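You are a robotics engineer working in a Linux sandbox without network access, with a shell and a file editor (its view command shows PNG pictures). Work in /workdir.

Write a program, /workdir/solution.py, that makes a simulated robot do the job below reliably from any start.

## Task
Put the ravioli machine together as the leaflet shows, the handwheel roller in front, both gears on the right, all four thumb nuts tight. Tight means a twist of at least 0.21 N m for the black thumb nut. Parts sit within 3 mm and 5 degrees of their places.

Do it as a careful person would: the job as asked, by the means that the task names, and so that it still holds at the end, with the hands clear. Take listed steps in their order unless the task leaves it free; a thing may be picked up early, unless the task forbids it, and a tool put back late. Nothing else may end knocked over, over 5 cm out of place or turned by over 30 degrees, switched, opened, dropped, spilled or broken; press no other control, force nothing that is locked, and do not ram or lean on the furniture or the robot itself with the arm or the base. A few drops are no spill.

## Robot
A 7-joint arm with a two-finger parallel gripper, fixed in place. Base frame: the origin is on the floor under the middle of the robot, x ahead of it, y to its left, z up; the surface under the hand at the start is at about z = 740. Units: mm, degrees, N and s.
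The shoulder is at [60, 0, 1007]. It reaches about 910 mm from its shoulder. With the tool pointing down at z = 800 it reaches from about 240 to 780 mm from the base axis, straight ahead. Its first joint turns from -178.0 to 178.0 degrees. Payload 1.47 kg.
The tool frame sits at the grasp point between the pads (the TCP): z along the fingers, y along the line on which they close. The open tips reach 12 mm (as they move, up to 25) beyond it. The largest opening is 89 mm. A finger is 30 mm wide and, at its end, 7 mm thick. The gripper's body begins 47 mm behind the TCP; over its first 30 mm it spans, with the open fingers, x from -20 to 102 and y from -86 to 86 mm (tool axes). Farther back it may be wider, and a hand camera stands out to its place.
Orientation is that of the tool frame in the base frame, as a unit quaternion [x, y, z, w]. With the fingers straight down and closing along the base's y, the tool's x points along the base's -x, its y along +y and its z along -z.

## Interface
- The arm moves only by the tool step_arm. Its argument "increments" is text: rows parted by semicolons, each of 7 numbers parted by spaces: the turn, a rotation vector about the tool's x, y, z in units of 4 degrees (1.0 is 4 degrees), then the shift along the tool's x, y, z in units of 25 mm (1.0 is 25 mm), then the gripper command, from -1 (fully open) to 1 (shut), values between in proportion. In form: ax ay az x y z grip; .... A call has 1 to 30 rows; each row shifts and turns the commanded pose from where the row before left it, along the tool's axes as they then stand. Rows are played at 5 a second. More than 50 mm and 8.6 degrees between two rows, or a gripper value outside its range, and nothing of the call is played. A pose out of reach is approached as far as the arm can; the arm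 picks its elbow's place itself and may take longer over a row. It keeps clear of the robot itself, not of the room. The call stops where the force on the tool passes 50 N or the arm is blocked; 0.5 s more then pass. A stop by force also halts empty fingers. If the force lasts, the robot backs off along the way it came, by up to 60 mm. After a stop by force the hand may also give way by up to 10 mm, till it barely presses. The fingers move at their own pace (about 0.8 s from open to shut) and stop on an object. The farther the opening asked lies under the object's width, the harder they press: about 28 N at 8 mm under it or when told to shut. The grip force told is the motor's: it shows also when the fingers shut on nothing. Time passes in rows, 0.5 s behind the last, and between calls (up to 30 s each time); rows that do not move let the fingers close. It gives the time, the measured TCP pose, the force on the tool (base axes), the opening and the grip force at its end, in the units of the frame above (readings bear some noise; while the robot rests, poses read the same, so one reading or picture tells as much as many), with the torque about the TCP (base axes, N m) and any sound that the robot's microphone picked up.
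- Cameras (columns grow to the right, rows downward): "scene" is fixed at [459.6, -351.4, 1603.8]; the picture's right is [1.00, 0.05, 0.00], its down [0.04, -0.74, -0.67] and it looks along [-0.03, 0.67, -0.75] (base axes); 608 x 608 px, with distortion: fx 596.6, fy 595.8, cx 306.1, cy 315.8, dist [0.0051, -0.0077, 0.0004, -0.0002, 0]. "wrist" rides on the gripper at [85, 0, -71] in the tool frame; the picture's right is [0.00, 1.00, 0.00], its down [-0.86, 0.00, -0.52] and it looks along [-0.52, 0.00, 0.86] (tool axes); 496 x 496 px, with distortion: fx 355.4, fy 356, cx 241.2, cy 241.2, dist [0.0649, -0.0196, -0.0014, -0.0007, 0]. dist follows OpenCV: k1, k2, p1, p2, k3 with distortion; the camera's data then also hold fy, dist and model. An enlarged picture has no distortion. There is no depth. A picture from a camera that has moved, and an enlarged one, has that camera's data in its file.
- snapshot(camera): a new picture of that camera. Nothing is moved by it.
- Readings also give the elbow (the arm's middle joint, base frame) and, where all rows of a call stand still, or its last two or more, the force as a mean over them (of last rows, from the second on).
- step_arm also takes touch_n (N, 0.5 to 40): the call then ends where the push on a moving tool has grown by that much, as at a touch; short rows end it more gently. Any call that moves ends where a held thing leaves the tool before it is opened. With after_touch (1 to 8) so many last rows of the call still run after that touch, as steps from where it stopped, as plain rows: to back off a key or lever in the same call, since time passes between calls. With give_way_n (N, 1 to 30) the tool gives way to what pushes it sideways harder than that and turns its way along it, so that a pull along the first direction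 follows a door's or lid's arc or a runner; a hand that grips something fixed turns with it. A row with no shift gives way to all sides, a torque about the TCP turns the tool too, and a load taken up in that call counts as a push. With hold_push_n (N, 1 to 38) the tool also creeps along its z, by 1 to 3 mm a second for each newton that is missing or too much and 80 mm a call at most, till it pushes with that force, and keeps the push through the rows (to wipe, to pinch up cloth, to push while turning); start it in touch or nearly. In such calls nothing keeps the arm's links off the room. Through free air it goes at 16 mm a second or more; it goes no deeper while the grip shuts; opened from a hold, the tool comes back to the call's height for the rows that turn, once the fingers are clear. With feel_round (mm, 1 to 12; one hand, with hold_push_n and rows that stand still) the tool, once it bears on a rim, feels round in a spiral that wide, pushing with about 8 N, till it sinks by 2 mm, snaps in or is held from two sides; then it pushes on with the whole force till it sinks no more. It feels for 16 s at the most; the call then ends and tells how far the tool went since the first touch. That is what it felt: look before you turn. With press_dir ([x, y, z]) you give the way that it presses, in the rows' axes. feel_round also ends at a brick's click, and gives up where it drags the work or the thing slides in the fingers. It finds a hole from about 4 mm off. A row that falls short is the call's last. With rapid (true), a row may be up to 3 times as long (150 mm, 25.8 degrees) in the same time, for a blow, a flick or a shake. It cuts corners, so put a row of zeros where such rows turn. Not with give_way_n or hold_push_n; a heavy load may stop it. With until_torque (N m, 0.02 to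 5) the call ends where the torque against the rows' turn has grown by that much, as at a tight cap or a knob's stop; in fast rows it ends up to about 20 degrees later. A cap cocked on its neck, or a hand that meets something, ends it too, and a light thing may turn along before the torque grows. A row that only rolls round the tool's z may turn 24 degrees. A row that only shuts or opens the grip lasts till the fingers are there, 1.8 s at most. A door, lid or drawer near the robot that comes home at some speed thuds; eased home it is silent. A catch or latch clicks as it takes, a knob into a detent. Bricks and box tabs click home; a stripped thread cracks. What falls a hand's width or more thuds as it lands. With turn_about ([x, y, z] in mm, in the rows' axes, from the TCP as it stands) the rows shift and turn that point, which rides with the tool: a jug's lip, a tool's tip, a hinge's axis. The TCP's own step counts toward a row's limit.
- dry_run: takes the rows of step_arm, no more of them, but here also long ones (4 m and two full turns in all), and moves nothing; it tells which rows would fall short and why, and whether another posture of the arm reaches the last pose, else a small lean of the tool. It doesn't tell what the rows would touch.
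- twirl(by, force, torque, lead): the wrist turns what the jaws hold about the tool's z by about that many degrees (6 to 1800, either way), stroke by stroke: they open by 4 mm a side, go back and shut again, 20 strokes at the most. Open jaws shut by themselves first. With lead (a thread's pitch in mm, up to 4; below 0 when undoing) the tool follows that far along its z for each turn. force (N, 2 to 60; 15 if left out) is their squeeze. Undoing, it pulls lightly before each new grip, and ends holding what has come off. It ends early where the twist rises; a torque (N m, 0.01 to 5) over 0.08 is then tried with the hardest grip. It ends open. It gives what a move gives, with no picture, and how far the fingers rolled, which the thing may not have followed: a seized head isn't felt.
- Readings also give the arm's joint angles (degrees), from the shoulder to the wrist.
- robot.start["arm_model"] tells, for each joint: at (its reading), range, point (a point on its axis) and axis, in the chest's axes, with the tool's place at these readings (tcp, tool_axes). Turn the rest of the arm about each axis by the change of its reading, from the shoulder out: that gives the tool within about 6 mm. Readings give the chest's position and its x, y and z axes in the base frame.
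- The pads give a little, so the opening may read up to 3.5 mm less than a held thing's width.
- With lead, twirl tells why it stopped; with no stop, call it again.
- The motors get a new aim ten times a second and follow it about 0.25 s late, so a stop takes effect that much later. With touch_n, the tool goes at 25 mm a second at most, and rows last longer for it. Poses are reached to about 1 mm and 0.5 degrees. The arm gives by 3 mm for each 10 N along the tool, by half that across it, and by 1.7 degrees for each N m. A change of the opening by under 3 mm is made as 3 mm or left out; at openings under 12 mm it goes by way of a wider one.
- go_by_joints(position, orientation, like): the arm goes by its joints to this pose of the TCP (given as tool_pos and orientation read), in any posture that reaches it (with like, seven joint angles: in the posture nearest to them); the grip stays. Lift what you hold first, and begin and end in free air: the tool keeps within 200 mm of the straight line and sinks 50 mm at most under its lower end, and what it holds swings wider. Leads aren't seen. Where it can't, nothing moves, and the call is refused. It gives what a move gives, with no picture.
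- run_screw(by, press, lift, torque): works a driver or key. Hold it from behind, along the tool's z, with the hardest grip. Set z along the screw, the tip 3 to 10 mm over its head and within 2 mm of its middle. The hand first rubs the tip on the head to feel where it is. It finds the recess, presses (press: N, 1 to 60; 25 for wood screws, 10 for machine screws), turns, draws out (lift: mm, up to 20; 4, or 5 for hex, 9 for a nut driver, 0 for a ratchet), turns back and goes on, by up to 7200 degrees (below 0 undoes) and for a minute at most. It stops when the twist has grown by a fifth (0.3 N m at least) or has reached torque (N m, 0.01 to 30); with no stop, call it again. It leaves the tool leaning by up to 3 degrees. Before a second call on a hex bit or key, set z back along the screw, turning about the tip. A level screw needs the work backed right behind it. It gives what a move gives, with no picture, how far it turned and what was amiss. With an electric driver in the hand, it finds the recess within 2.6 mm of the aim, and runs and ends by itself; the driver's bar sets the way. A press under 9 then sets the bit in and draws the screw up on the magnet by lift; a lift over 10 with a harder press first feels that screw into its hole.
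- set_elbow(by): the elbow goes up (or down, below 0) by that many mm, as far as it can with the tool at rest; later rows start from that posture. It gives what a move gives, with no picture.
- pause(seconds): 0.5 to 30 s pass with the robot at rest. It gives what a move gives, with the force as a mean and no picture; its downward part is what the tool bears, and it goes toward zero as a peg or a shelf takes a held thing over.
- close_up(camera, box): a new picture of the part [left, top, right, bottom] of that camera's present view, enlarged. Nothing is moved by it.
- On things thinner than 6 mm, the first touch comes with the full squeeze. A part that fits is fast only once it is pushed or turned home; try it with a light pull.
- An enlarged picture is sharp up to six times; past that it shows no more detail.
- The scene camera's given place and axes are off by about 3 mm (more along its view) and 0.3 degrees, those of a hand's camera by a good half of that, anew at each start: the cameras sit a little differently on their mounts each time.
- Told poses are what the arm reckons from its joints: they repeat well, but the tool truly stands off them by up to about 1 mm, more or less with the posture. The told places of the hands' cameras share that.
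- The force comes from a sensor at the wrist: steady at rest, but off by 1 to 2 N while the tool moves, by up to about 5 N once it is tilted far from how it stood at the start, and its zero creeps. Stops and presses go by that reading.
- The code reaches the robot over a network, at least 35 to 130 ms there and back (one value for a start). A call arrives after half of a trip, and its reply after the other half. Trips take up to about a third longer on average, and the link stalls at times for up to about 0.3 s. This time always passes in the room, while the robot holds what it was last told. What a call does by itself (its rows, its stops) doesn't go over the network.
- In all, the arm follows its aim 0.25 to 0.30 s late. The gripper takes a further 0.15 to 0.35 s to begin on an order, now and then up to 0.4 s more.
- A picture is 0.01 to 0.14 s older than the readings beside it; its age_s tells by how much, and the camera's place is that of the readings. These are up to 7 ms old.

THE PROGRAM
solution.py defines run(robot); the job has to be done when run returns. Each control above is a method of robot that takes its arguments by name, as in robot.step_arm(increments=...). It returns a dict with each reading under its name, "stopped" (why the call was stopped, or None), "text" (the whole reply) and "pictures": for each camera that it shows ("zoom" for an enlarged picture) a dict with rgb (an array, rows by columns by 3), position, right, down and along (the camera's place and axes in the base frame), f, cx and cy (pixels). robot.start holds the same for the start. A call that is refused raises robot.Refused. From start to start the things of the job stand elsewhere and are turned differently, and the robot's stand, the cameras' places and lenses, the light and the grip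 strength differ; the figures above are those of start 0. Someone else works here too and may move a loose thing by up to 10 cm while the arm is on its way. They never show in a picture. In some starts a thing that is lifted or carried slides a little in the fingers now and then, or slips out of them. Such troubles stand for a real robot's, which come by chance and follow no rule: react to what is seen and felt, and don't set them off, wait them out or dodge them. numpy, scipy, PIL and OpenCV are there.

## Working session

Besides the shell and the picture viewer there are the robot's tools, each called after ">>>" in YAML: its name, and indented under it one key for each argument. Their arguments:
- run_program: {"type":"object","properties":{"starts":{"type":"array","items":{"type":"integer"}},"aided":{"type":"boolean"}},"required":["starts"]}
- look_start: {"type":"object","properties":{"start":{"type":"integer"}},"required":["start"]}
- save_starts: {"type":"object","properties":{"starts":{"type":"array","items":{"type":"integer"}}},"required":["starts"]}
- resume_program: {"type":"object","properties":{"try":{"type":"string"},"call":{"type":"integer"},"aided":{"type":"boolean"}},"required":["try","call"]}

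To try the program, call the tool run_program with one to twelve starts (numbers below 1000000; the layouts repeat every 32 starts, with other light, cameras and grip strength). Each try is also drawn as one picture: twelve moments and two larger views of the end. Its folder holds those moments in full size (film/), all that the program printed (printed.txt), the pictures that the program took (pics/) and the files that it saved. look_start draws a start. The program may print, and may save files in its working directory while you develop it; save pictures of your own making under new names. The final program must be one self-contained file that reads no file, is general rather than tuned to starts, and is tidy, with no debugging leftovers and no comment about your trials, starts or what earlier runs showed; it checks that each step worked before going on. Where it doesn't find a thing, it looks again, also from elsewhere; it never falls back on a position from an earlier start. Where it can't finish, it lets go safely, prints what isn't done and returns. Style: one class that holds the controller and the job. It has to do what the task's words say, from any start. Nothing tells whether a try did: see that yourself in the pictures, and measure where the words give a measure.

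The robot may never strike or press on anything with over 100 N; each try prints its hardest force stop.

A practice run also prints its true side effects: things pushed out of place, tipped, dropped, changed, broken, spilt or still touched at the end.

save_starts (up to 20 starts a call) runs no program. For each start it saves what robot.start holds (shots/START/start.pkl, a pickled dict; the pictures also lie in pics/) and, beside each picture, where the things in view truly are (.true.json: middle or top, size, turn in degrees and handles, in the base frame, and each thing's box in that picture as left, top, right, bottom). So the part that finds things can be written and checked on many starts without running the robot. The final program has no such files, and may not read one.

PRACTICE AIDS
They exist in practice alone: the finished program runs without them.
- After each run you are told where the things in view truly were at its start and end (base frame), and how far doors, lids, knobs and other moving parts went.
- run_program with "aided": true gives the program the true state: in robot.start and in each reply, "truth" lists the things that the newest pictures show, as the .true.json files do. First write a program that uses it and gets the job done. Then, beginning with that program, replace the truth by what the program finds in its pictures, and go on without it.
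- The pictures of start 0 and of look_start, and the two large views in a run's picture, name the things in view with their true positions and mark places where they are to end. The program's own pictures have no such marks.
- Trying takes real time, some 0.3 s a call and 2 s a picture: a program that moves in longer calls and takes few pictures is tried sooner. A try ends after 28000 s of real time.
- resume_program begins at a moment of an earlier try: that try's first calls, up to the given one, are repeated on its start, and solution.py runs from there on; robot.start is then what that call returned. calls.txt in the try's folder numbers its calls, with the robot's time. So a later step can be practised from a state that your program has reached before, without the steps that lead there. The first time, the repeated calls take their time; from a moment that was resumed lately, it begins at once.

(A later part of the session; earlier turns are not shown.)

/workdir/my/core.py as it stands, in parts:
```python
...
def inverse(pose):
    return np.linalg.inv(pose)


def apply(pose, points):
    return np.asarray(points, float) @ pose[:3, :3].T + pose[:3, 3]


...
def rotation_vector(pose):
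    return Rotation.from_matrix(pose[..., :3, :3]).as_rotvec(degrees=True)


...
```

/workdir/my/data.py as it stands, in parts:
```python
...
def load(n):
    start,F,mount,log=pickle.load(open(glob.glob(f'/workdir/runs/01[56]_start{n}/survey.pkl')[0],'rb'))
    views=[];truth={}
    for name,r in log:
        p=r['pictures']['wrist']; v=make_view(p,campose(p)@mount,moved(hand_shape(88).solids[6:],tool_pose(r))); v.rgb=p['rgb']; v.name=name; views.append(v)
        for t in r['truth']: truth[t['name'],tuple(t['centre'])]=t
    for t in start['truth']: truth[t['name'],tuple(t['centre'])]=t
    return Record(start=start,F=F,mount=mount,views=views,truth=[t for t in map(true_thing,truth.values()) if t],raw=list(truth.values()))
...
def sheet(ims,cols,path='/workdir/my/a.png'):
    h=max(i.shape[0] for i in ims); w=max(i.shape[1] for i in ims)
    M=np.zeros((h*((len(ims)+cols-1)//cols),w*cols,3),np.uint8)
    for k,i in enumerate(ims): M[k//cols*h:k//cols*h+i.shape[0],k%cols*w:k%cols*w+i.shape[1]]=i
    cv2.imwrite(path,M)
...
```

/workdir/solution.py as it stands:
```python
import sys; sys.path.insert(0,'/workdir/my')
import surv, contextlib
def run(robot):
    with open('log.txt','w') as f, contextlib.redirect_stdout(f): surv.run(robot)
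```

```bash
cd /workdir; cat my/surv.py; cat my/t6.py; cat my/data.py
```

```text
"""dev: collect survey pictures"""
import sys; sys.path.insert(0,'/workdir/my')
from core import *
import pickle, time
np.set_printoptions(precision=1,suppress=True,linewidth=200)
NOTHING=np.empty((0,16))
def camera_pose(p): return pose_of([p['right'],p['down'],p['along']],p['position'])
class S:
    def __init__(s,robot):
        s.robot=robot; s.reply=robot.start; s.arm=make_arm(robot.start)
        s.camera=inverse(tool_pose(robot.start))@camera_pose(robot.start['pictures']['wrist'])
        s.log=[]; s.obst=box(both(2000),both(2000),(600,900)); s.mount=np.eye(4)
    def call(s,name,**kw):
        s.reply={**s.reply,**getattr(s.robot,name)(**kw)}; return s.reply
    def gaps(s,joints):
        tools=forward(s.arm,joints)[0]; c,r=hand_shape(88).hull; c=c[::4]; r=r[::4]
        pts=c@tools[:,:3,:3].transpose(0,2,1)+tools[:,None,:3,3]
        return np.minimum(clearances(s.obst,pts,r),clearances(s.obst,*arm_spheres(s.arm,joints)))
    def look(s,name,target,dist,unlike=(),tilts=(0,12,24,36),want=0):
        c=[(t,shift(*target)@turn(Z,b)@turn(X,180+t)@turn(Z,r)@shift(z=-dist)@inverse(s.camera)) for t in tilts for b in range(0,360,45 if t else 360) for r in range(0,360,30)]
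        tilt=np.array([a for a,b in c]); P=np.array([b for a,b in c]); q=postures(s.arm,P); now=np.array(s.reply['joint angles'])
        cost=strain(s.arm,q)+np.abs(tilt-want)/12+np.nan_to_num(np.abs(q-now).max(1))/150
        for v in unlike:
            cam=P@s.camera
            cost+=3*np.exp(-(np.linalg.norm(rotation_vector(inverse(v.camera)@cam),axis=1)/60)**2)+3*np.exp(-(np.linalg.norm(cam[:,:3,3]-v.camera[:3,3],axis=1)/120)**2)
        for i in np.argsort(cost):
            if not np.isfinite(cost[i]): print('no view',name); return
            if s.gaps(now+np.linspace(0.1,1,10)[:,None]*(q[i]-now)).min()>10: break
        t=s.reply['time_s']
        try: r=s.call('go_by_joints',position=P[i][:3,3].tolist(),orientation=Rotation.from_matrix(P[i][:3,:3]).as_quat().tolist(),like=q[i].tolist())
        except s.robot.Refused as e: print('refused',e); return
        a=tool_pose(r); tt=r['time_s']-t; r=s.call('snapshot',camera='wrist'); p=r['pictures']['wrist']
        print(name,'tilt',tilt[i],'cost %.1f'%cost[i],q[i],np.array(r['joint angles'])-q[i],'dt %.1f'%tt,'settle %.2f %.2f'%apart(a,tool_pose(r)),'err %.2f %.2f'%apart(P[i],tool_pose(r)),r['stopped'])
        s.log.append((name,{k:v for k,v in r.items()}))
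        return make_view(p,camera_pose(p)@s.mount,moved(hand_shape(88).solids[6:],tool_pose(r)))
def run(robot):
    print('wall',time.time()%10000)
    s=S(robot); p=robot.start['pictures']['scene']; v=make_view(p,camera_pose(p),NOTHING)
    m=cv2.morphologyEx((v.colours['red']>0.5).astype(np.uint8),cv2.MORPH_OPEN,np.ones((3,3)))
    k,lab,st,ce=cv2.connectedComponentsWithStats(m); d=ray(v,ce[1+st[1:,4].argmax()])
    P=v.camera[:3,3]+d*(790-v.camera[2,3])/d[2]
    s.obst=box(both(2000),both(2000),(600,1020))
    w=s.look('first',P,430)
    t=time.time()
    (sc,F),=search(SHAPES['frame'],np.eye(4),[w],NOTHING,(shift(P[0],P[1],TABLE),both(90),both(90)),range(0,180,4),1,3.0)
    if (F[:3,3]-s.arm.shoulder)@F[:3,1]<0: F=F@turn(Z,180)
    F=fit(SHAPES['frame'],F,[w],NOTHING,np.array([20,20,0,0,0,5]))
    print('frame',sc,F[:3,3],rotation_vector(F),judge(SHAPES['frame'],F,[w],NOTHING),time.time()-t)
    s.obst=moved(np.vstack([box(both(2000),both(2000),(-100,160)),box(both(350),(170,500),(0,310))]),F)
    vs=[]
    for i in range(4):
        w=s.look('cal',apply(F,(0,0,70)),310,vs,want=20)
        if w: vs.append(w)
    F,s.mount=calibrate(F,vs); print('cal',F[:3,3],rotation_vector(F),s.mount[:3,3],10*rotation_vector(s.mount),judge(SHAPES['frame'],F,vs,NOTHING))
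    for x,y in [(-440,0),(-220,0),(0,-110),(220,0),(440,0)]:
        s.look('survey',apply(F,(x,y,0)),430)
    s.look('leaflet',apply(F,(0,230,120)),480,tilts=(36,48),want=45)
    pickle.dump((robot.start,F,s.mount,s.log),open('survey.pkl','wb'))
    print('wall',time.time()%10000)
from data import *
import collections,re
R=collections.defaultdict(list); Xs=collections.defaultdict(list)
for l in open('o1.txt').readlines()+open('o2.txt').readlines():
    k=l[3:11]; n=int(l[:2]); bad='MISS' in l
    for m in re.finditer(r'(X?)\[([\d.-]+) e([\d.]+) c([\d.]+) s([\d.]+)(?: d([\d.-]+)/([\d.]+))?',l):
        sc,e,c,s=map(float,m.groups()[1:5]); q=e*(0.3+0.7*c)*s/(s+0.25)
        if m[1]: Xs[k].append(q)
        else:
            R[k].append(q)
            if not k.startswith('nut') and (float(m[6])>3.5 or float(m[7])>4): bad=True
    if bad: print(l,end='')
for k in R: print(k,'true low',np.sort(R[k])[:5]*100,'false high',np.sort(Xs[k])[::-1][:4]*100)
import sys; sys.path.insert(0,'/workdir/my')
from core import *
import pickle, glob, json, time
np.set_printoptions(precision=1,suppress=True,linewidth=200)
NOTHING=np.empty((0,16))
KIND={'white lower bearing':'white bearing','blue upper bearing':'blue bearing','catch pan':'pan','yellow finger guard':'guard','clamp bar':'bar','filling hopper':'hopper','black thumb nut':'nut','plain roller':'plain roller','handwheel roller':'handwheel roller'}
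def campose(p): return pose_of([p['right'],p['down'],p['along']],p['position'])
def true_thing(t):
    k=KIND.get(t['name'])
    if not k: return None
    P=shift(*t['centre'])@turn(Z,t['yaw'])
    if 'roller' in k: P=P@shift(7 if 'hand' in k else -7.5)
    else: P[2,3]=t['foot_top_z'][0]
    return Record(kind=k,pose=P)
def load(n):
    start,F,mount,log=pickle.load(open(glob.glob(f'/workdir/runs/01[56]_start{n}/survey.pkl')[0],'rb'))
    views=[];truth={}
    for name,r in log:
        p=r['pictures']['wrist']; v=make_view(p,campose(p)@mount,moved(hand_shape(88).solids[6:],tool_pose(r))); v.rgb=p['rgb']; v.name=name; views.append(v)
        for t in r['truth']: truth[t['name'],tuple(t['centre'])]=t
    for t in start['truth']: truth[t['name'],tuple(t['centre'])]=t
    return Record(start=start,F=F,mount=mount,views=views,truth=[t for t in map(true_thing,truth.values()) if t],raw=list(truth.values()))
def draw(view,things,scale=2,box=None,colour=(0,255,0),others=NOTHING):
    im=cv2.resize(view.rgb[:,:,::-1],None,fx=scale,fy=scale,interpolation=cv2.INTER_CUBIC)
    for t in things:
        pts,_=visible_edges(view,SHAPES[t.kind],t.pose,others)
        if len(pts):
            for u,v in ((project(view,apply(t.pose,pts))[0]+0.5)*scale-0.5): cv2.circle(im,(int(round(u)),int(round(v))),0 if scale<3 else 1,getattr(t,'colour',colour),-1)
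    return im
def crop(view,things,P,half,size=500):
    c=project(view,np.array([P]))[0][0]; h=half*view.focal[0]/np.linalg.norm(view.camera[:3,3]-P); k=size/2/h
    M=np.array([[k,0,size/2-k*c[0]],[0,k,size/2-k*c[1]]]); im=cv2.warpAffine(np.ascontiguousarray(view.rgb[:,:,::-1]),M,(size,size),flags=cv2.INTER_CUBIC)
    for t in things:
        pts,_=visible_edges(view,SHAPES[t.kind],t.pose,NOTHING)
        if len(pts):
            for u,v in (project(view,apply(t.pose,pts))[0]-c)*k+size/2: cv2.circle(im,(int(round(u)),int(round(v))),1,getattr(t,'colour',(0,255,0)),-1)
    return im
def sheet(ims,cols,path='/workdir/my/a.png'):
    h=max(i.shape[0] for i in ims); w=max(i.shape[1] for i in ims)
    M=np.zeros((h*((len(ims)+cols-1)//cols),w*cols,3),np.uint8)
    for k,i in enumerate(ims): M[k//cols*h:k//cols*h+i.shape[0],k%cols*w:k%cols*w+i.shape[1]]=i
    cv2.imwrite(path,M)
MOUNT6=nudge(np.array([0.9,0.6,-2.5,0.02,-0.13,0.17])); F6=shift(550.1,49.4,740)@turn(Z,-90)
def old(name):
    r,v=name.split('/'); f=glob.glob(f'/workdir/runs/{r}_start6/{v}*.json')[0]; p=json.load(open(f)); p['rgb']=cv2.imread(f[:-4]+'png')[:,:,::-1].copy()
    p.setdefault('opening',88); tool=np.eye(4); tool[:3,:3]=p['tool_R']; tool[:3,3]=p['tool_pos']
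    w=make_view(p,campose(p)@MOUNT6,moved(hand_shape(round(p['opening'])).solids[6:],tool)); w.rgb=p['rgb']; w.tool=tool; w.opening=p['opening']; return w
```

```bash
cd /workdir; cat my/t5.py; ls runs; ls runs/008_start6 | head -50; cat my/dev.py
```

```text
from data import *
import collections
ORDER=[('leaflet',1,0,range(-30,31,2),4.0),('handwheel roller',1,36,range(0,360,3),2.5),('plain roller',1,36,range(0,360,3),2.5),('cradle',1,0,range(0,180,3),2.5),('guard',2,6,range(0,180,2),2.0),('rack',1,0,range(0,180,4),2.5),
('pan',1,0,range(0,180,3),2.5),('hopper',1,0,range(0,180,3),2.0),('bar',2,0,range(0,180,3),2.0),('blue bearing',4,0,range(0,180,10),1.5),('white bearing',4,0,range(0,180,10),1.5),('nut',4,0,range(0,45,11),1.5)]
def overlap(t,things):
    c,r=SHAPES[t.kind].hull
    return clearances(solids_of(things),apply(t.pose,c)[None],r)[0]
out={}
for n in map(int,sys.argv[1:]):
    d=load(n); things=[Record(kind='frame',pose=d.F)]; views=d.views[5:10]; T0=time.time(); line=[]
    for kind,count,z,heads,cell in ORDER:
        form=SHAPES[kind]; O=solids_of(things,'walls'); t0=time.time()
        area=(d.F,both(200),(130,330)) if kind=='leaflet' else (d.F,both(680),(-270,280))
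        cands=[]
        for sc,P in search(form,shift(z=z),views,O,area,heads,count+8,cell):
            P=fit(form,P,views,O,np.array([8,8,0,0,0,10])); j=judge(form,P,views,O)
            cands.append(Record(kind=kind,pose=P,sc=sc,j=j,q=j.edges*(0.3+0.7*j.colour)*j.seen/(j.seen+0.25)))
        cands.sort(key=lambda c:-c.q); got=[]; rej=None
        for c in cands:
            if got and overlap(c,got)<-1.5 or kind not in('rack','cradle') and overlap(c,things)<-4: continue
            if len(got)<count and c.q>0.3: got.append(c)
            elif rej is None: rej=c
        things+=got; s=''
        for c in got:
            tr=[t for t in d.truth if t.kind==kind]
            e=min([(np.linalg.norm(t.pose[:2,3]-c.pose[:2,3]),abs((rotation_vector(inverse(t.pose)@c.pose)[2]+90)%180-90)) for t in tr] or [(-1,0)])
            c.err=e; s+=' [%.2f e%.2f c%.2f s%.1f d%.1f/%.1f]'%(c.sc,c.j.edges,c.j.colour,c.j.seen,*e)
        if len(got)<count: s+=' MISSING'
        if rej: s+='  X[%.2f e%.2f c%.2f s%.1f]'%(rej.sc,rej.j.edges,rej.j.colour,rej.j.seen)
        print('%2d %-8s %.1fs'%(n,kind[:8],time.time()-t0),s,flush=True)
    pickle.dump(things,open(f'/workdir/my/things{n}.pkl','wb'))
002_start2
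004_start6
005_start6
006_start3
007_start3
008_start6
009_start6
010_start6
011_start6
012_start6
013_start6
014_start0
014_start1
014_start2
014_start3
015_start0
015_start1
015_start2
015_start3
016_start10
016_start11
016_start12
016_start13
016_start14
016_start15
016_start4
016_start5
016_start6
016_start7
016_start8
016_start9
calls.txt
film
film.png
pics
printed.txt
solution.py
v00_pan.json
v00_pan.png
v01_pan.json
v01_pan.png
v02_pan.json
v02_pan.png
v03_pan.json
v03_pan.png
v04_white.json
v04_white.png
v05_white.json
v05_white.png
v06_white.json
v06_white.png
v07_white.json
v07_white.png
v08_white.json
v08_white.png
import numpy as np, json, cv2, pickle
from scipy.spatial.transform import Rotation as Rot
np.set_printoptions(precision=2,suppress=True,linewidth=200)
def unit(v): v=np.asarray(v,float); return v/np.linalg.norm(v)
def rz(d): return Rot.from_euler('z',d,degrees=True).as_matrix()
def ry(d): return Rot.from_euler('y',d,degrees=True).as_matrix()
def rx(d): return Rot.from_euler('x',d,degrees=True).as_matrix()
def down(yaw, pitch=0, roll=0):
    "tool x points along yaw; pitch>0 tips the fingers toward tool +x"
    return rz(yaw)@np.diag([1.,-1,-1])@ry(pitch)@rx(roll)
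CAM=np.array([85.,0,-71]); CAMZ=unit([-0.516,0,0.8565])
class Cam:
    def __init__(s,p):
        s.pos=np.array(p['position'],float)
        R=np.array([p['right'],p['down'],p['along']],float)
        u,_,v=np.linalg.svd(R); s.R=u@v
        s.f=p['f']; s.fy=p.get('fy',p['f']); s.cx=p['cx']; s.cy=p['cy']; s.dist=np.array(p.get('dist',[0]*5),float)
        s.rgb=p.get('rgb')
    def proj(s,P):
        q=(np.asarray(P,float)-s.pos)@s.R.T
        x=q[...,0]/q[...,2]; y=q[...,1]/q[...,2]
        k1,k2,p1,p2,k3=s.dist; r2=x*x+y*y; g=1+k1*r2+k2*r2*r2+k3*r2**3
        xd=x*g+2*p1*x*y+p2*(r2+2*x*x); yd=y*g+p1*(r2+2*y*y)+2*p2*x*y
        return np.stack([s.f*xd+s.cx,s.fy*yd+s.cy],-1)
    def ray(s,uv):
        uv=np.asarray(uv,float).reshape(-1,1,2)
        K=np.array([[s.f,0,s.cx],[0,s.fy,s.cy],[0,0,1]])
        n=cv2.undistortPoints(uv,K,s.dist).reshape(-1,2)
        d=np.c_[n,np.ones(len(n))]@s.R
        return d/np.linalg.norm(d,axis=1,keepdims=True)
    def hit(s,uv,z):
        d=s.ray(uv); return s.pos+d*((z-s.pos[2])/d[:,2:3])
def load(path):
    p=json.load(open(path+'.json')); p['rgb']=cv2.imread(path+'.png')[:,:,::-1].copy(); return Cam(p)
class Arm:
    def __init__(s,robot):
        s.robot=robot; s.g=-1.0; s.take(robot.start)
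    def take(s,r):
        s.r=r
        if 'tool_pos' in r:
            s.st=r
            s.p=np.array(r['tool_pos'],float); s.R=Rot.from_quat(r['orientation']).as_matrix()
        return r
    def rows(s,p,R,step=40,turn=8,p0=None,R0=None):
        p0=s.p if p0 is None else p0; R0=s.R if R0 is None else R0
        w=Rot.from_matrix(R0.T@R).as_rotvec(); d=np.asarray(p,float)-p0
        n=max(1,int(np.ceil(max(np.linalg.norm(d)/step,np.degrees(np.linalg.norm(w))/turn))))
        out=[]
        for i in range(n):
            Ri=R0@Rot.from_rotvec(w*i/n).as_matrix()
            out.append(list(np.degrees(w)/n/4)+list(Ri.T@d/n/25)+[s.g])
        return out
    def play(s,rows,**kw):
        for i in range(0,len(rows),30):
            txt='; '.join(' '.join('%.5f'%v for v in r) for r in rows[i:i+30])
            r=s.take(s.robot.step_arm(increments=txt,**kw))
            if r['stopped']: print('STOP',r['stopped']); break
        return r
    def move(s,p,R=None,step=40,turn=8,still=0,**kw):
        R=s.R if R is None else R
        r=s.play(s.rows(p,R,step,turn)+[[0]*6+[s.g]]*still,**kw)
        s.err=(s.p-p, np.degrees(Rot.from_matrix(R.T@s.R).as_rotvec()))
        return r
    def grip(s,g,n=1):
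        s.g=g; return s.play([[0]*6+[g]]*n)
    def joints(s,p,R,**kw):
        return s.take(s.robot.go_by_joints(position=list(map(float,p)),orientation=Rot.from_matrix(R).as_quat().tolist(),**kw))
    def snap(s,cam='wrist'):
        r=s.take(s.robot.snapshot(camera=cam)); return Cam(r['pictures'][cam])
    def zoom(s,box,cam='wrist'):
        r=s.take(s.robot.close_up(camera=cam,box=[int(b) for b in box])); return Cam(r['pictures']['zoom'])
    def aim(s,target,dist,R):
        "tool position that puts target on the wrist camera's axis"
        return np.asarray(target,float)-R@CAMZ*dist-R@CAM
def rodr(w): return cv2.Rodrigues(np.asarray(w,float))[0]
def logr(R): return Rot.from_matrix(R).as_rotvec()
class Kin:
    def __init__(s,start):
        m=start['arm_model']; A=np.array(start['chest axes']).T; o=np.array(start['chest position'])
        s.at=np.array(m['at']); s.rng=np.array(m['range']); s.pt=np.array(m['point'])@A.T+o
        s.ax=np.array(m['axis'])@A.T; s.ax/=np.linalg.norm(s.ax,axis=1,keepdims=True)
        s.p0=np.array(start['tool_pos']); s.R0=Rot.from_quat(start['orientation']).as_matrix()
    def fk(s,q):
        R=np.eye(3); t=np.zeros(3); P=[];A=[]
        for i in range(7):
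            P.append(R@s.pt[i]+t); A.append(R@s.ax[i])
            Ri=rodr(s.ax[i]*np.radians(q[i]-s.at[i])); t=t+R@(s.pt[i]-Ri@s.pt[i]); R=R@Ri
        return R@s.p0+t,R@s.R0,np.array(P),np.array(A)
    def ik(s,p,R,q=None):
        if q is None:
            az=np.degrees(np.arctan2(p[1]-s.pt[0,1],p[0]-s.pt[0,0])); yaw=np.degrees(np.arctan2(R[1,1],R[0,1]))+90
            q=[az,20,0,95,0,60,(az-yaw+180)%360-180]
        q=np.array(q,float); fr=[0,1,3,4,5,6]; q[2]=0
        for it in range(60):
            pp,RR,P,A=s.fk(q); e=np.r_[p-pp,logr(R@RR.T)*300]
            if np.abs(e).max()<0.05: return q
            J=np.hstack([np.cross(A,pp-P),A*300]).T[:,fr]
            d=np.degrees(np.linalg.solve(J.T@J+50*np.eye(6),J.T@e)); q[fr]+=d*min(1,20/np.abs(d).max())
        return None
def goto(a,p,R,step=40,turn=8,still=2):
    "rows along the joint-space line"
    k=Kin(a.robot.start); q0=k.ik(a.p,a.R,a.st['joint angles']); q1=k.ik(np.asarray(p,float),R)
    assert q1 is not None,'no ik'
    n=int(np.ceil(max(np.abs(q1-q0).max()/turn*1.3,np.linalg.norm(p-a.p)/step*1.2,1)))
    rows=[];pp,RR=a.p,a.R
    for i in range(1,n+1):
        p2,R2,_,_=k.fk(q0+(q1-q0)*i/n)
        if i==n: p2,R2=np.asarray(p,float),R
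        rows+=a.rows(p2,R2,48,8.4,pp,RR); pp,RR=p2,R2
    r=a.play(rows+[[0]*6+[a.g]]*still)
    a.err=(a.p-p, np.degrees(logr(R.T@a.R))); a.q=q1
    return r
def keep(a,c,name,key='zoom'):
    cv2.imwrite(name+'.png',c.rgb[:,:,::-1])
    pic={k:(np.asarray(v).tolist()) for k,v in a.r['pictures'][key].items() if k!='rgb'}
    pic.update(tool_pos=a.p.tolist(),tool_R=a.R.tolist(),opening=a.st['opening'])
    json.dump(pic,open(name+'.json','w'))

def jgo(a,p,R,still=2):
    k=Kin(a.robot.start); q1=k.ik(np.asarray(p,float),R); assert q1 is not None,'no ik'
    t=a.st['time_s']; r=a.joints(p,R,like=[float(v) for v in q1]); a.dt=r['time_s']-t; a.q=q1
    a.err0=(a.p-p, np.degrees(logr(R.T@a.R)))
    if still: r=a.play([[0]*6+[a.g]]*still)
    a.err=(a.p-p, np.degrees(logr(R.T@a.R))); return r
```

View /workdir/start0/pics/000_scene.png

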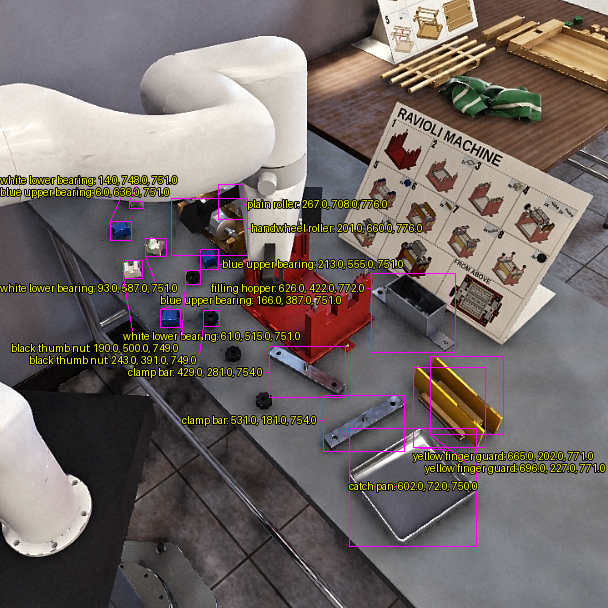

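```bash
cd /workdir; cat my/ex.py | head -150; for r in 008 009 010 011 012 013; do echo == $r; cat runs/${r}_start6/solution.py | head -60; done
```

```text
from dev import *
def T(p,R=np.eye(3)):
    M=np.eye(4); M[:3,:3]=R; M[:3,3]=p; return M
inv=np.linalg.inv
def tip(w): return -24.9+np.sqrt(2500-(w/2-10.5)**2)
def G(p,yaw,w,pitch=0,roll=0):
    R=down(yaw,pitch,roll); return T(np.array(p,float)-R[:,2]*tip(w),R)
F=T([550.2,49.5,740],rz(-90))
def up(M,d): return T([0,0,d])@M
S0=pickle.load(open('/workdir/shots/6/start.pkl','rb'))
class X(Arm):
    def __init__(s,robot,g=-1):
        Arm.__init__(s,robot); s.k=Kin(S0); s.g=g; s.n=0
        if not hasattr(s,'p'): s.take(robot.pause(seconds=0.5))
        s.cmd=s.M
    def move(s,p,R=None,step=40,turn=8,still=0,**kw):
        r=s.play(s.rows(p,R,step,turn,s.cmd[:3,3],s.cmd[:3,:3])+[[0]*6+[s.g]]*still,**kw)
        s.cmd=T(p,R)
        if r['stopped']: s.play([[0]*6+[s.g]]); s.cmd=s.M
        return r
    @property
    def M(s): return T(s.p,s.R)
    def say(s,tag,M=None):
        r=s.st; e=''
        if M is not None: e='err %s %s'%(s.p-M[:3,3],np.degrees(logr(s.R@M[:3,:3].T)))
        print('%6.1f'%r['time_s'],tag,'F',r['wrist_force'],'Tq',r['torque'],'w',r['opening'],'gf',r['gripper_force'],e,[l for l in r['text'].split('\n') if not l.startswith('joints allow') and l.split(':')[0] not in ('time_s','tool_pos','orientation','wrist_force','torque','opening','gripper_force','joint angles','elbow','chest position','chest axes','truth')])
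    def q(s,M):
        q=s.k.ik(M[:3,3],M[:3,:3])
        if q is not None: q[6]=(q[6]+180)%360-180
        return q
    def go(s,M,tag='go'):
        q=s.q(M); assert q is not None,('no ik',M)
        s.joints(M[:3,3],M[:3,:3],like=[float(v) for v in q]); s.cmd=M; s.say(tag+' '+str(q.round(0)),M)
    def to(s,M,tag='to',**kw):
        r=s.move(M[:3,3],M[:3,:3],**kw); s.say(tag,M); return r
    def w(s,w,tag='grip'):
        s.grip(float(np.clip(1-w/44.4,-1,1))); s.say(tag)
    def pic(s,name,cam='wrist'):
        c=s.snap(cam); keep(s,c,f'v{s.n:02d}_{name}',cam); s.n+=1
        return s.r.get('truth')
    def side(s,name,P,size=250):
        sc=Cam(S0['pictures']['scene']); uv=sc.proj(P); h=sc.f*size/2/np.linalg.norm(P-sc.pos)
        c=s.zoom([uv[0]-h,uv[1]-h,uv[0]+h,uv[1]+h],'scene'); keep(s,c,f'v{s.n:02d}_{name}'); s.n+=1
        return s.r.get('truth')
    def best(s,P,Gs,Tg):
        "choose flip"
        o=[]
        for g in Gs:
            for f1 in (0,180):
                a=P@T([0,0,0],rz(f1))@g; qa=s.q(a)
                for f2 in (0,180):
                    b=Tg@T([0,0,0],rz(f2))@g; qb=s.q(b)
                    if qa is not None and qb is not None: o.append((abs(qa[6])+abs(qb[6]),len(o),a,b))
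        return min(o)[2:]
    def pick(s,A,wo,h=200):
        s.w(wo); s.go(up(A,h)); s.to(up(A,25),still=1); s.to(A,'down',touch_n=10); s.w(0,'shut'); s.to(up(A,20),step=10,still=2); s.to(up(A,h))
def tr(truth,name):
    for t in truth or []:
        if name in t['name']:
            c=(inv(F)@np.r_[t['centre'],1])[:3]; print('   truth',t['name'],t['centre'],'inF',c,'yaw',t['yaw']+90,'tilt',t['tilt'])
== 008
import sys; sys.path.insert(0,'/workdir/my')
from ex import *
def run(robot):
    a=X(robot)
    a.go(T([450,0,1000],down(0)))
    M=a.M
    for i in range(2): a.play([[0]*6+[-1]]); a.say('zero',M)
    a.play([[0,0,0,2,0,0,-1]]); a.say('50mm',M)
    a.play([[0,0,0,-2,0,0,-1]]); a.say('back',M)
    a.play([[0]*6+[-1]]); a.say('zero',M)
    # pan
    P=T([514,-460,740],rz(-55)); g=G([0,-74,7],0,2)
    a.pick(P@g,20)
    tr(a.pic('pan'),'pan')
    B=F@T([0,-22,8])@g
    a.go(up(B,200)); a.to(up(B,20),still=1); a.side('pan',F[:3,3]+[0,0,40]); a.to(B,'down',touch_n=4)
    a.play([[0]*6+[a.g]]*2); a.say('rest',B)
    a.w(14); tr(a.side('pan',F[:3,3]+[0,0,40]),'pan'); a.to(up(B,40)); a.w(0)
    C=F@G([0,-110,20],90+180,0,pitch=-30)
    C=F@G([0,-110,20],90,0,pitch=20)
    a.go(up(C,60)); a.to(C); a.to(F@T([0,25,0])@inv(F)@C,'push',touch_n=6); print(inv(F)@a.M)
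    tr(a.side('pan',F[:3,3]+[0,0,40]),'pan'); a.to(C); a.to(up(C,220))
    for (x,y,yaw),(sx,sy) in zip([(363,374,22),(375,159,-72),(392,516,-4),(420,-51,-53)],[(-1,1),(1,1),(-1,-1),(1,-1)]):
        P=T([x,y,740],rz(yaw)); A,B=a.best(P,[G([0,0,8],90,25)],F@T([85*sx,26.5*sy,76]))
        a.pick(A,36); a.go(up(B,130)); a.to(up(B,52),still=2); a.pic('white'); a.to(up(B,-2),'down',touch_n=6)
        a.w(36); a.to(up(B,130)); 
    tr(a.side('white',F[:3,3]+[0,0,70]),'')
== 009
import sys; sys.path.insert(0,'/workdir/my')
from ex import *
def run(robot):
    a=X(robot,1-36/44.4)
    a.w(0)
    C=F@G([0,-112,16],90,0,pitch=10)
    a.go(up(C,200)); a.to(up(C,20)); a.to(C,touch_n=5); a.to(F@T([0,25,0])@inv(F)@C,'push',touch_n=6); print((inv(F)@a.M)[:3,3])
    a.to(C);tr(a.side('pan',F[:3,3]+[0,0,40]),'pan');  a.to(up(C,220))
    for (x,y,yaw),(sx,sy) in zip([(354,143,-72)],[(1,1)]):
        P=T([x,y,740],rz(yaw)); A,B=a.best(P,[G([0,0,8],90,25)],F@T([85*sx,26.5*sy,76]))
        a.pick(A,36); a.go(up(B,130)); a.to(up(B,52),still=2); a.to(up(B,-2),'down',touch_n=6)
        a.w(36); a.to(up(B,130)); 
    # plain roller
    P=T([632,293,776],rz(-87))@T([-7.5,0,0]); g=G([0,0,-14],0,52)
    a.pick(P@g,64); a.play([[0]*6+[a.g]]*4); a.say('weight'); tr(a.pic('plain'),'roller')
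    B=F@T([0,26.5,98])@g
    a.go(up(B,130)); a.to(up(B,40),still=2); a.pic('plain'); a.to(up(B,-2),'down',touch_n=8); a.w(60); a.to(up(B,130))
    tr(a.side('plain',F[:3,3]+[0,0,70],300),'roller')
    P=T([552,303,776],rz(-87))@T([7,0,0]); R=rx(38)@down(0); g=T(R[:,2]*(5-tip(54)),R)
    A=P@g; Ap=A@T([0,0,-40])
    a.w(58); a.go(up(Ap,150)); a.to(Ap,still=2); a.to(A,'in',touch_n=6); a.side('hand',P[:3,3],300); a.w(0); a.to(up(A,20),step=10,still=3); a.to(up(A,220)); tr(a.pic('hand'),'roller')
    B=F@T([0,-26.5,98])@g
    a.go(up(B,130)); a.to(up(B,58),still=2); a.pic('hand'); a.to(up(B,-2),'down',touch_n=8); tr(a.side('hand',F[:3,3]+[0,0,70],300),'roller');a.w(58); a.to(B@T([0,0,-40]),step=10); a.to(up(a.cmd,100))
    tr(a.side('hand',F[:3,3]+[0,0,70],300),'roller')
== 010
import sys; sys.path.insert(0,'/workdir/my')
from ex import *
def run(robot):
    a=X(robot,1-58/44.4)
    def press(P,yaw):
        a.w(0); C=F@G(P,yaw,0)
        if abs(a.q(C)[6])>100: C=F@G(P,yaw+180,0)
        a.go(up(C,40)); a.to(up(C,16)); a.to(up(C,-4),'press',touch_n=8); a.to(up(C,100))
    for (x,y,yaw),(sx,sy) in zip([(367,314,-70),(549,553,-67),(422,333,-33),(407,101,137)],[(-1,1),(1,1),(-1,-1),(1,-1)]):
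        P=T([x,y,740],rz(yaw)); A,B=a.best(P,[G([0,0,14],90,25)],F@T([85*sx,26.5*sy,98]))
        a.pick(A,36); a.go(up(B,130)); a.to(up(B,30),still=2); a.pic('blue'); a.to(up(B,13.5),'down',touch_n=6)
        a.w(33); a.to(up(B,100)); 
    tr(a.side('blue',F[:3,3]+[0,0,70]),'blue')
    press([85,26.5,120],90)
    for (x,y),sy in zip([(653,-263),(614,-253)],(1,-1)):
        P=T([x,y,746],rz(-104)); A,B=a.best(P,[G([0,0,38],0,4)],F@T([0,60*sy,68]))
        a.pick(A,20); a.go(up(B,130)); a.to(up(B,56),still=2); a.pic('guard'); a.to(up(B,10),'down',touch_n=6)
        a.w(12); a.to(up(B,100)); 
    tr(a.side('guard',F[:3,3]+[0,0,70]),'guard')
    for (x,y,yaw),sx in zip([(432,-284,-58),(396,-138,-122)],(1,-1)):
        P=T([x,y,740],rz(yaw)); A,B=a.best(P,[G([0,0,3.5],90,24)],F@T([85*sx,0,120]))
        a.pick(A,36); a.go(up(B,130)); a.to(up(B,36),still=2); a.pic('bar'); a.to(up(B,-2),'down',touch_n=6)
        a.w(34); a.to(up(B,100)); 
    tr(a.side('bar',F[:3,3]+[0,0,70]),'bar')
    a.go(T([330,100,960],down(0,25))); tr(a.pic('nuts'),'nut')
== 011
import sys; sys.path.insert(0,'/workdir/my')
from ex import *
def run(robot):
    a=X(robot,1-36/44.4)
    for (x,y),sy in zip([(653,-263),(614,-253)],(1,-1)):
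        P=T([x,y,746],rz(-104)); A,B=a.best(P,[G([0,0,38],0,4)],F@T([0,60*sy,68]))
        a.pick(A,20); a.go(up(B,130)); a.to(up(B,56),still=2); a.pic('guard'); a.to(up(B,10),'down',touch_n=6)
        a.w(12); a.to(up(B,100)); 
    tr(a.side('guard',F[:3,3]+[0,0,70]),'guard')
    for (x,y,yaw),sx in zip([(432,-284,-58),(396,-138,-122)],(1,-1)):
        P=T([x,y,740],rz(yaw)); A,B=a.best(P,[G([0,0,3.5],90,24)],F@T([85*sx,0,120]))
        a.pick(A,36); a.go(up(B,130)); a.to(up(B,36),still=2); a.pic('bar'); a.to(up(B,-2),'down',touch_n=6)
        a.w(34); a.to(up(B,100)); 
    tr(a.side('bar',F[:3,3]+[0,0,70]),'bar')
    a.go(T([330,100,960],down(0,25))); t=a.pic('nuts'); tr(t,'nut')
    nuts=[n for n in t if 'nut' in n['name']]
    for n,(sx,sy),off in zip(nuts,[(1,-1),(-1,-1)],(0,22.5)):
        P=T([*n['centre'][:2],740],rz(n['yaw'])); A,B=a.best(P,[G([0,0,4],y+off,27) for y in (0,45,90,135)],F@T([85*sx,60*sy,148]))
        a.pick(A,40); a.go(up(B,80)); a.to(up(B,8),still=2); a.pic('nut'); a.side('nut',B[:3,3],120); a.to(up(B,-6),'down',touch_n=3)
        tr(a.side('nut',B[:3,3],120),'nut')
        for i in range(5):
            r=a.take(robot.twirl(by=1800,force=15,torque=0.3,lead=1.25)); a.say('twirl',B); print(r['joint angles'])
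            tr(a.side('nut',B[:3,3],120),'nut')
            if 'twist' in r['text'] and i>1: break
        a.cmd=a.M; a.g=1-40/44.4; a.w(40); a.to(up(a.cmd,100))
== 012
import sys; sys.path.insert(0,'/workdir/my')
from ex import *
from fit import fit,poly,circle,fixcam
def nutm(p,eye):
    t=np.radians(np.arange(0,360,7.5)); r=13.3+1.2*np.cos(8*t)
    return np.concatenate([poly(np.c_[r*np.cos(t),r*np.sin(t),0*t+19]),circle([0,0,19],4.7,2,12)]),[]
def run(robot):
    a=X(robot,1-34/44.4)
    he=pickle.load(open('/workdir/my/frame2.pkl','rb'))[1]
    c=a.snap(); c2=fixcam(c,he)
    nuts=c2.hit([[334.5,165.5],[297.5,244.5],[127.5,92.5],[111.5,220.5]],759); print(nuts)
    P=T([445,-161,740],rz(-122)); A,B=a.best(P,[G([0,0,3.5],90,24)],F@T([-85,0,120]))
    a.pick(A,36); a.go(up(B,130)); a.to(up(B,36),still=2); a.to(up(B,-2),'down',touch_n=6)
    a.w(34); a.to(up(B,100)); 
    for n,(sx,sy),off in zip(nuts,[(1,-1),(-1,-1)],(0,22.5)):
        a.w(40); a.go(T([n[0]+10,n[1],860],down(0,10))); a.play([[0]*6+[a.g]]*2); cc=a.snap(); uv=cc.proj(n); z=a.zoom([uv[0]-60,uv[1]-60,uv[0]+60,uv[1]+60]); keep(a,z,f'v{a.n:02d}_nutz'); a.n+=1
        tr(a.r.get('truth'),'nut')
        n=fixcam(z,he).hit([np.mean(np.nonzero(cv2.morphologyEx((z.rgb.max(2)<0.62*np.median(z.rgb.max(2))).astype('u1'),cv2.MORPH_OPEN,np.ones((15,15))))[::-1],1)],752)[0]; print(n)
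        tt=[t for t in a.r['truth'] if 'nut' in t['name']]
        t=min(tt,key=lambda t:np.linalg.norm(t['centre']-n)); print(t)
        P=T([*t['centre'][:2],740],rz(t['yaw'])); A,B=a.best(P,[G([0,0,4],y+off,27) for y in (0,45,90,135)],F@T([85*sx,60*sy,148]))
        a.pick(A,40); a.go(up(B,80)); a.to(up(B,8),still=2); a.pic('nut'); a.side('nut',B[:3,3],120); a.to(up(B,-6),'down',touch_n=3)
        tr(a.side('nut',B[:3,3],120),'nut')
        for i in range(4):
            r=a.take(robot.twirl(by=1800,force=15,torque=0.3,lead=1.25)); a.say('twirl',B); print(r['joint angles'])
            tr(a.side('nut',B[:3,3],120),'nut')
        a.cmd=a.M; a.g=1-40/44.4; a.w(40); a.to(up(a.cmd,100))
== 013
import sys; sys.path.insert(0,'/workdir/my')
from ex import *
def run(robot):
    a=X(robot)
    a.go(T([450,0,1000],down(0)))
    for (x,y,yaw),sx in zip([(432,-284,-58),(396,-138,-122)],(1,-1)):
        P=T([x,y,740],rz(yaw)); A,B=a.best(P,[G([0,0,3.5],90,24)],F@T([85*sx,0,120]))
        a.pick(A,36); a.go(up(B,130)); a.to(up(B,36),still=2); a.to(up(B,-2),'down',touch_n=6)
        a.w(34); a.to(up(B,100)); 
    for (x,y,yaw),(sx,sy),off in zip([(341,53,-85),(408,23,-164),(362,213,132)],[(1,-1),(-1,-1),(1,1)],(0,22.5,22.5)):
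        P=T([x,y,740],rz(yaw)); A,B=a.best(P,[G([0,0,4],y+off,27) for y in (0,45,90,135)],F@T([85*sx,60*sy,148]))
        a.pick(A,40); a.go(up(B,80)); a.to(up(B,8),still=2); a.pic('nut'); a.to(up(B,-6),'down',touch_n=3)
        a.side('nut',B[:3,3],120)
        if a.st['opening']>10:
          for i in range(4):
            r=a.take(robot.twirl(by=1800,force=15,torque=0.3,lead=1.25)); a.say('twirl',B); print(r['joint angles'])
          a.side('nut',B[:3,3],120)
        a.cmd=a.M; a.g=1-40/44.4; a.w(40); a.to(up(a.cmd,100))
    P=T([664,-44,740],rz(84)); A,B=a.best(P,[G([0,0,45],0,56)],F@T([0,0,132]))
    a.pick(A,70,230); a.go(up(B,80)); a.to(up(B,24),still=2); a.pic('hopper'); a.to(up(B,-2),'down',touch_n=6); a.w(70); a.to(up(B,80))
```

```bash
cd /workdir/my; cat > t9.py <<'E'
from data import *
ims=[]
for n in (0,5,10):
    d=load(n); ims.append(cv2.resize(d.views[10].rgb[:,:,::-1],None,fx=1.3,fy=1.3))
sheet(ims,3)
for n in range(16):
    T=pickle.load(open(f'things{n}.pkl','rb')); F=T[0].pose
    print(n,'F',F[:2,3],round(rotation_vector(F)[2]),'base in frame',apply(inverse(F),(60,0,740))[:2],len(T))
    print('   ',' '.join('%s(%d,%d)'%(t.kind[:3],*apply(inverse(F),t.pose[:3,3])[:2]) for t in T[1:]))
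E
python3 t9.py
```

```text
0 F [423.4 424. ] -45 base in frame [  44.5 -556.7] 24
    lea(92,205) han(-316,7) pla(-318,87) cra(-316,48) gua(327,15) gua(327,15) rac(330,35) pan(374,-119) hop(144,142) bar(248,-95) bar(105,-97) blu(-241,-57) blu(-155,-209) blu(-444,-147) blu(-314,164) whi(-348,-120) whi(-319,-194) whi(-517,-62) whi(-149,-19) nut(-104,-152) nut(-218,-113) nut(108,-195) nut(-6,-173)
1 F [549.8  49.9] -90 base in frame [  51.2 -489.6] 23
    lea(-46,225) han(-299,3) pla(-299,83) cra(-299,43) gua(246,42) gua(246,2) rac(248,22) pan(419,-115) hop(312,195) bar(261,-136) bar(169,-107) blu(-419,-175) blu(-334,-95) blu(-206,183) blu(-98,134) whi(-427,-65) whi(-247,-179) whi(-149,-18) nut(-102,-187) nut(-33,-206) nut(-174,-87) nut(85,-167)
2 F [530.9 388.2] -45 base in frame [ -57.  -607.6] 24
    lea(20,227) han(-257,33) pla(-271,111) cra(-264,72) gua(297,35) gua(287,-3) rac(292,16) pan(375,-140) hop(319,176) bar(212,-157) bar(98,-114) blu(-269,-130) blu(-419,-127) blu(-140,-50) blu(-513,30) whi(-199,-59) whi(-347,-69) whi(-78,121) whi(-320,-222) nut(-99,-122) nut(96,-174) nut(-44,-165) nut(149,-198)
3 F [389.3 388.6] -45 base in frame [  42.5 -507.5] 22
    lea(78,184) han(-282,50) cra(-281,90) gua(299,-5) gua(291,-5) rac(299,14) pan(391,-112) hop(242,96) bar(232,-126) bar(164,-105) blu(-464,-10) blu(-207,-92) blu(-276,-81) blu(-140,-102) whi(-231,-18) whi(-448,103) whi(-362,-189) nut(-97,-189) nut(87,-216) nut(40,-153) nut(-11,-204)
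4 F [460.5 318.1] -45 base in frame [ -58.4 -508.1] 24
    lea(-21,199) han(-328,40) pla(-333,120) cra(-330,80) gua(274,14) gua(296,11) rac(276,33) pan(402,-176) hop(346,221) bar(426,-61) bar(141,-17) blu(-160,-29) blu(-295,-92) blu(-315,-182) blu(-97,126) whi(-513,-114) whi(-386,-109) whi(-113,-156) whi(-176,-180) nut(8,-160) nut(70,-200) nut(139,-155) nut(-57,-193)
5 F [ 353.4 -353.4] -135 base in frame [ -41.9 -457.4] 24
    lea(2,190) han(-295,-3) pla(-295,77) cra(-296,37) gua(265,-13) gua(265,-13) rac(264,7) pan(494,-24) hop(359,178) bar(241,-138) bar(355,-136) blu(-461,14) blu(-256,-139) blu(-102,150) blu(-146,57) whi(-442,-72) whi(-343,-199) whi(-258,-201) whi(-99,-166) nut(-158,-151) nut(30,-138) nut(-36,-151) nut(87,-126)
6 F [550.1  49.4] -90 base in frame [  49.  -490.2] 24
    lea(89,208) han(-246,2) pla(-250,82) cra(-248,41) gua(303,63) gua(313,102) rac(308,83) pan(509,-35) hop(93,114) bar(334,-118) bar(188,-154) blu(-502,0) blu(-282,-128) blu(-263,-183) blu(-51,-142) whi(-466,-157) whi(-109,-175) whi(-324,-186) whi(100,-130) nut(-162,-188) nut(-143,-84) nut(-2,-209) nut(27,-142)
7 F [493.5 424.3] -45 base in frame [  -9.  -606.5] 24
    lea(124,159) han(-328,31) pla(-329,111) cra(-328,71) gua(296,-14) gua(299,25) rac(298,5) pan(443,-122) hop(154,41) bar(238,-120) bar(56,-221) blu(-379,-53) blu(-419,-117) blu(-226,-142) blu(-170,-120) whi(-508,-175) whi(-168,-173) whi(-361,-155) whi(-150,77) nut(-210,-52) nut(-68,-151) nut(-7,-161) nut(129,-121)
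8 F [459.8 389. ] -45 base in frame [  -8.  -557.7] 24
    lea(-54,194) han(-299,4) pla(-300,85) cra(-298,45) gua(258,-7) gua(259,32) rac(259,12) pan(494,-85) hop(320,155) bar(171,-152) bar(-5,-105) blu(-379,-196) blu(-140,107) blu(-356,-114) blu(-278,-84) whi(-523,-127) whi(-215,-103) whi(-495,-51) whi(-317,-184) nut(-58,-171) nut(113,-208) nut(-152,-190) nut(140,-41)
9 F [423.3 353.7] -45 base in frame [  -6.7 -507. ] 24
    lea(-70,208) han(-327,18) pla(-326,98) cra(-326,57) gua(215,-4) gua(216,-4) rac(216,14) pan(486,-25) hop(289,139) bar(227,-86) bar(95,118) blu(-376,-53) blu(-72,151) blu(-224,-200) blu(-249,-100) whi(-428,-143) whi(-314,-79) whi(-164,-59) whi(-35,-118) nut(-150,-153) nut(-39,-174) nut(93,-165) nut(34,-130)
10 F [494.9 424.2] -45 base in frame [  -8.  -607.4] 24
    lea(71,213) han(-302,1) pla(-299,81) cra(-299,40) gua(297,58) gua(296,58) rac(305,76) pan(410,-104) hop(152,75) bar(255,-96) bar(132,-109) blu(-196,-90) blu(-443,-183) blu(-137,-93) blu(-211,152) whi(-464,-76) whi(-383,-150) whi(-328,-98) whi(-132,128) nut(-84,-127) nut(44,-163) nut(111,-200) nut(-127,-210)
11 F [599.8   0.4] -90 base in frame [  -0.2 -539.8] 24
    lea(28,215) han(-291,-46) pla(-278,32) cra(-284,-7) gua(279,96) gua(279,96) rac(279,115) pan(469,-132) hop(135,83) bar(256,-34) bar(159,-156) blu(-165,127) blu(-83,-110) blu(-139,-163) blu(-399,-165) whi(-466,-106) whi(-516,-195) whi(-327,-156) whi(-258,-187) nut(43,-176) nut(-12,-166) nut(-189,-135) nut(-75,-158)
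12 F [601.  176.9] -45 base in frame [-259.1 -506.8] 24
    lea(61,214) han(-330,-19) pla(-329,59) cra(-329,20) gua(323,0) gua(322,0) rac(325,20) pan(442,-133) hop(330,111) bar(218,-132) bar(153,-81) blu(-135,-210) blu(-34,-129) blu(-248,-175) blu(-448,-190) whi(-221,-95) whi(-413,-134) whi(-92,120) whi(-167,-8) nut(-144,-147) nut(44,-161) nut(-57,-212) nut(126,-196)
13 F [389.4 388.7] -45 base in frame [  41.2 -507.9] 24
    lea(-35,228) han(-278,17) pla(-275,97) cra(-275,56) gua(244,71) gua(244,71) rac(238,51) pan(465,-61) hop(324,194) bar(173,-122) bar(273,-105) blu(-306,-58) blu(-198,-126) blu(-135,-93) blu(-33,155) whi(-260,-169) whi(-378,-86) whi(-190,-65) whi(-381,-159) nut(51,-158) nut(-97,-156) nut(-11,-200) nut(100,-165)
14 F [459.4 318.4] -45 base in frame [ -56.4 -507.7] 24
    lea(-64,207) han(-305,0) pla(-298,80) cra(-300,40) gua(296,7) gua(302,47) rac(304,27) pan(409,-154) hop(349,182) bar(134,98) bar(218,-92) blu(-207,157) blu(-151,-157) blu(-478,-31) blu(-257,-92) whi(-273,-167) whi(-216,-163) whi(-470,-88) whi(-144,55) nut(-150,-81) nut(49,-140) nut(-68,-144) nut(105,-138)
15 F [549.5   0.4] -90 base in frame [  -1.3 -489.5] 23
    lea(67,230) han(-323,4) pla(-329,84) cra(-325,43) gua(302,67) gua(291,28) rac(298,47) pan(421,-139) hop(60,161) bar(260,-87) bar(174,-32) blu(-442,-72) blu(-118,-133) blu(-371,-119) whi(-520,-124) whi(-521,-177) whi(139,-200) whi(-353,-199) nut(-265,-129) nut(-57,-202) nut(-11,-132) nut(65,-155)
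```

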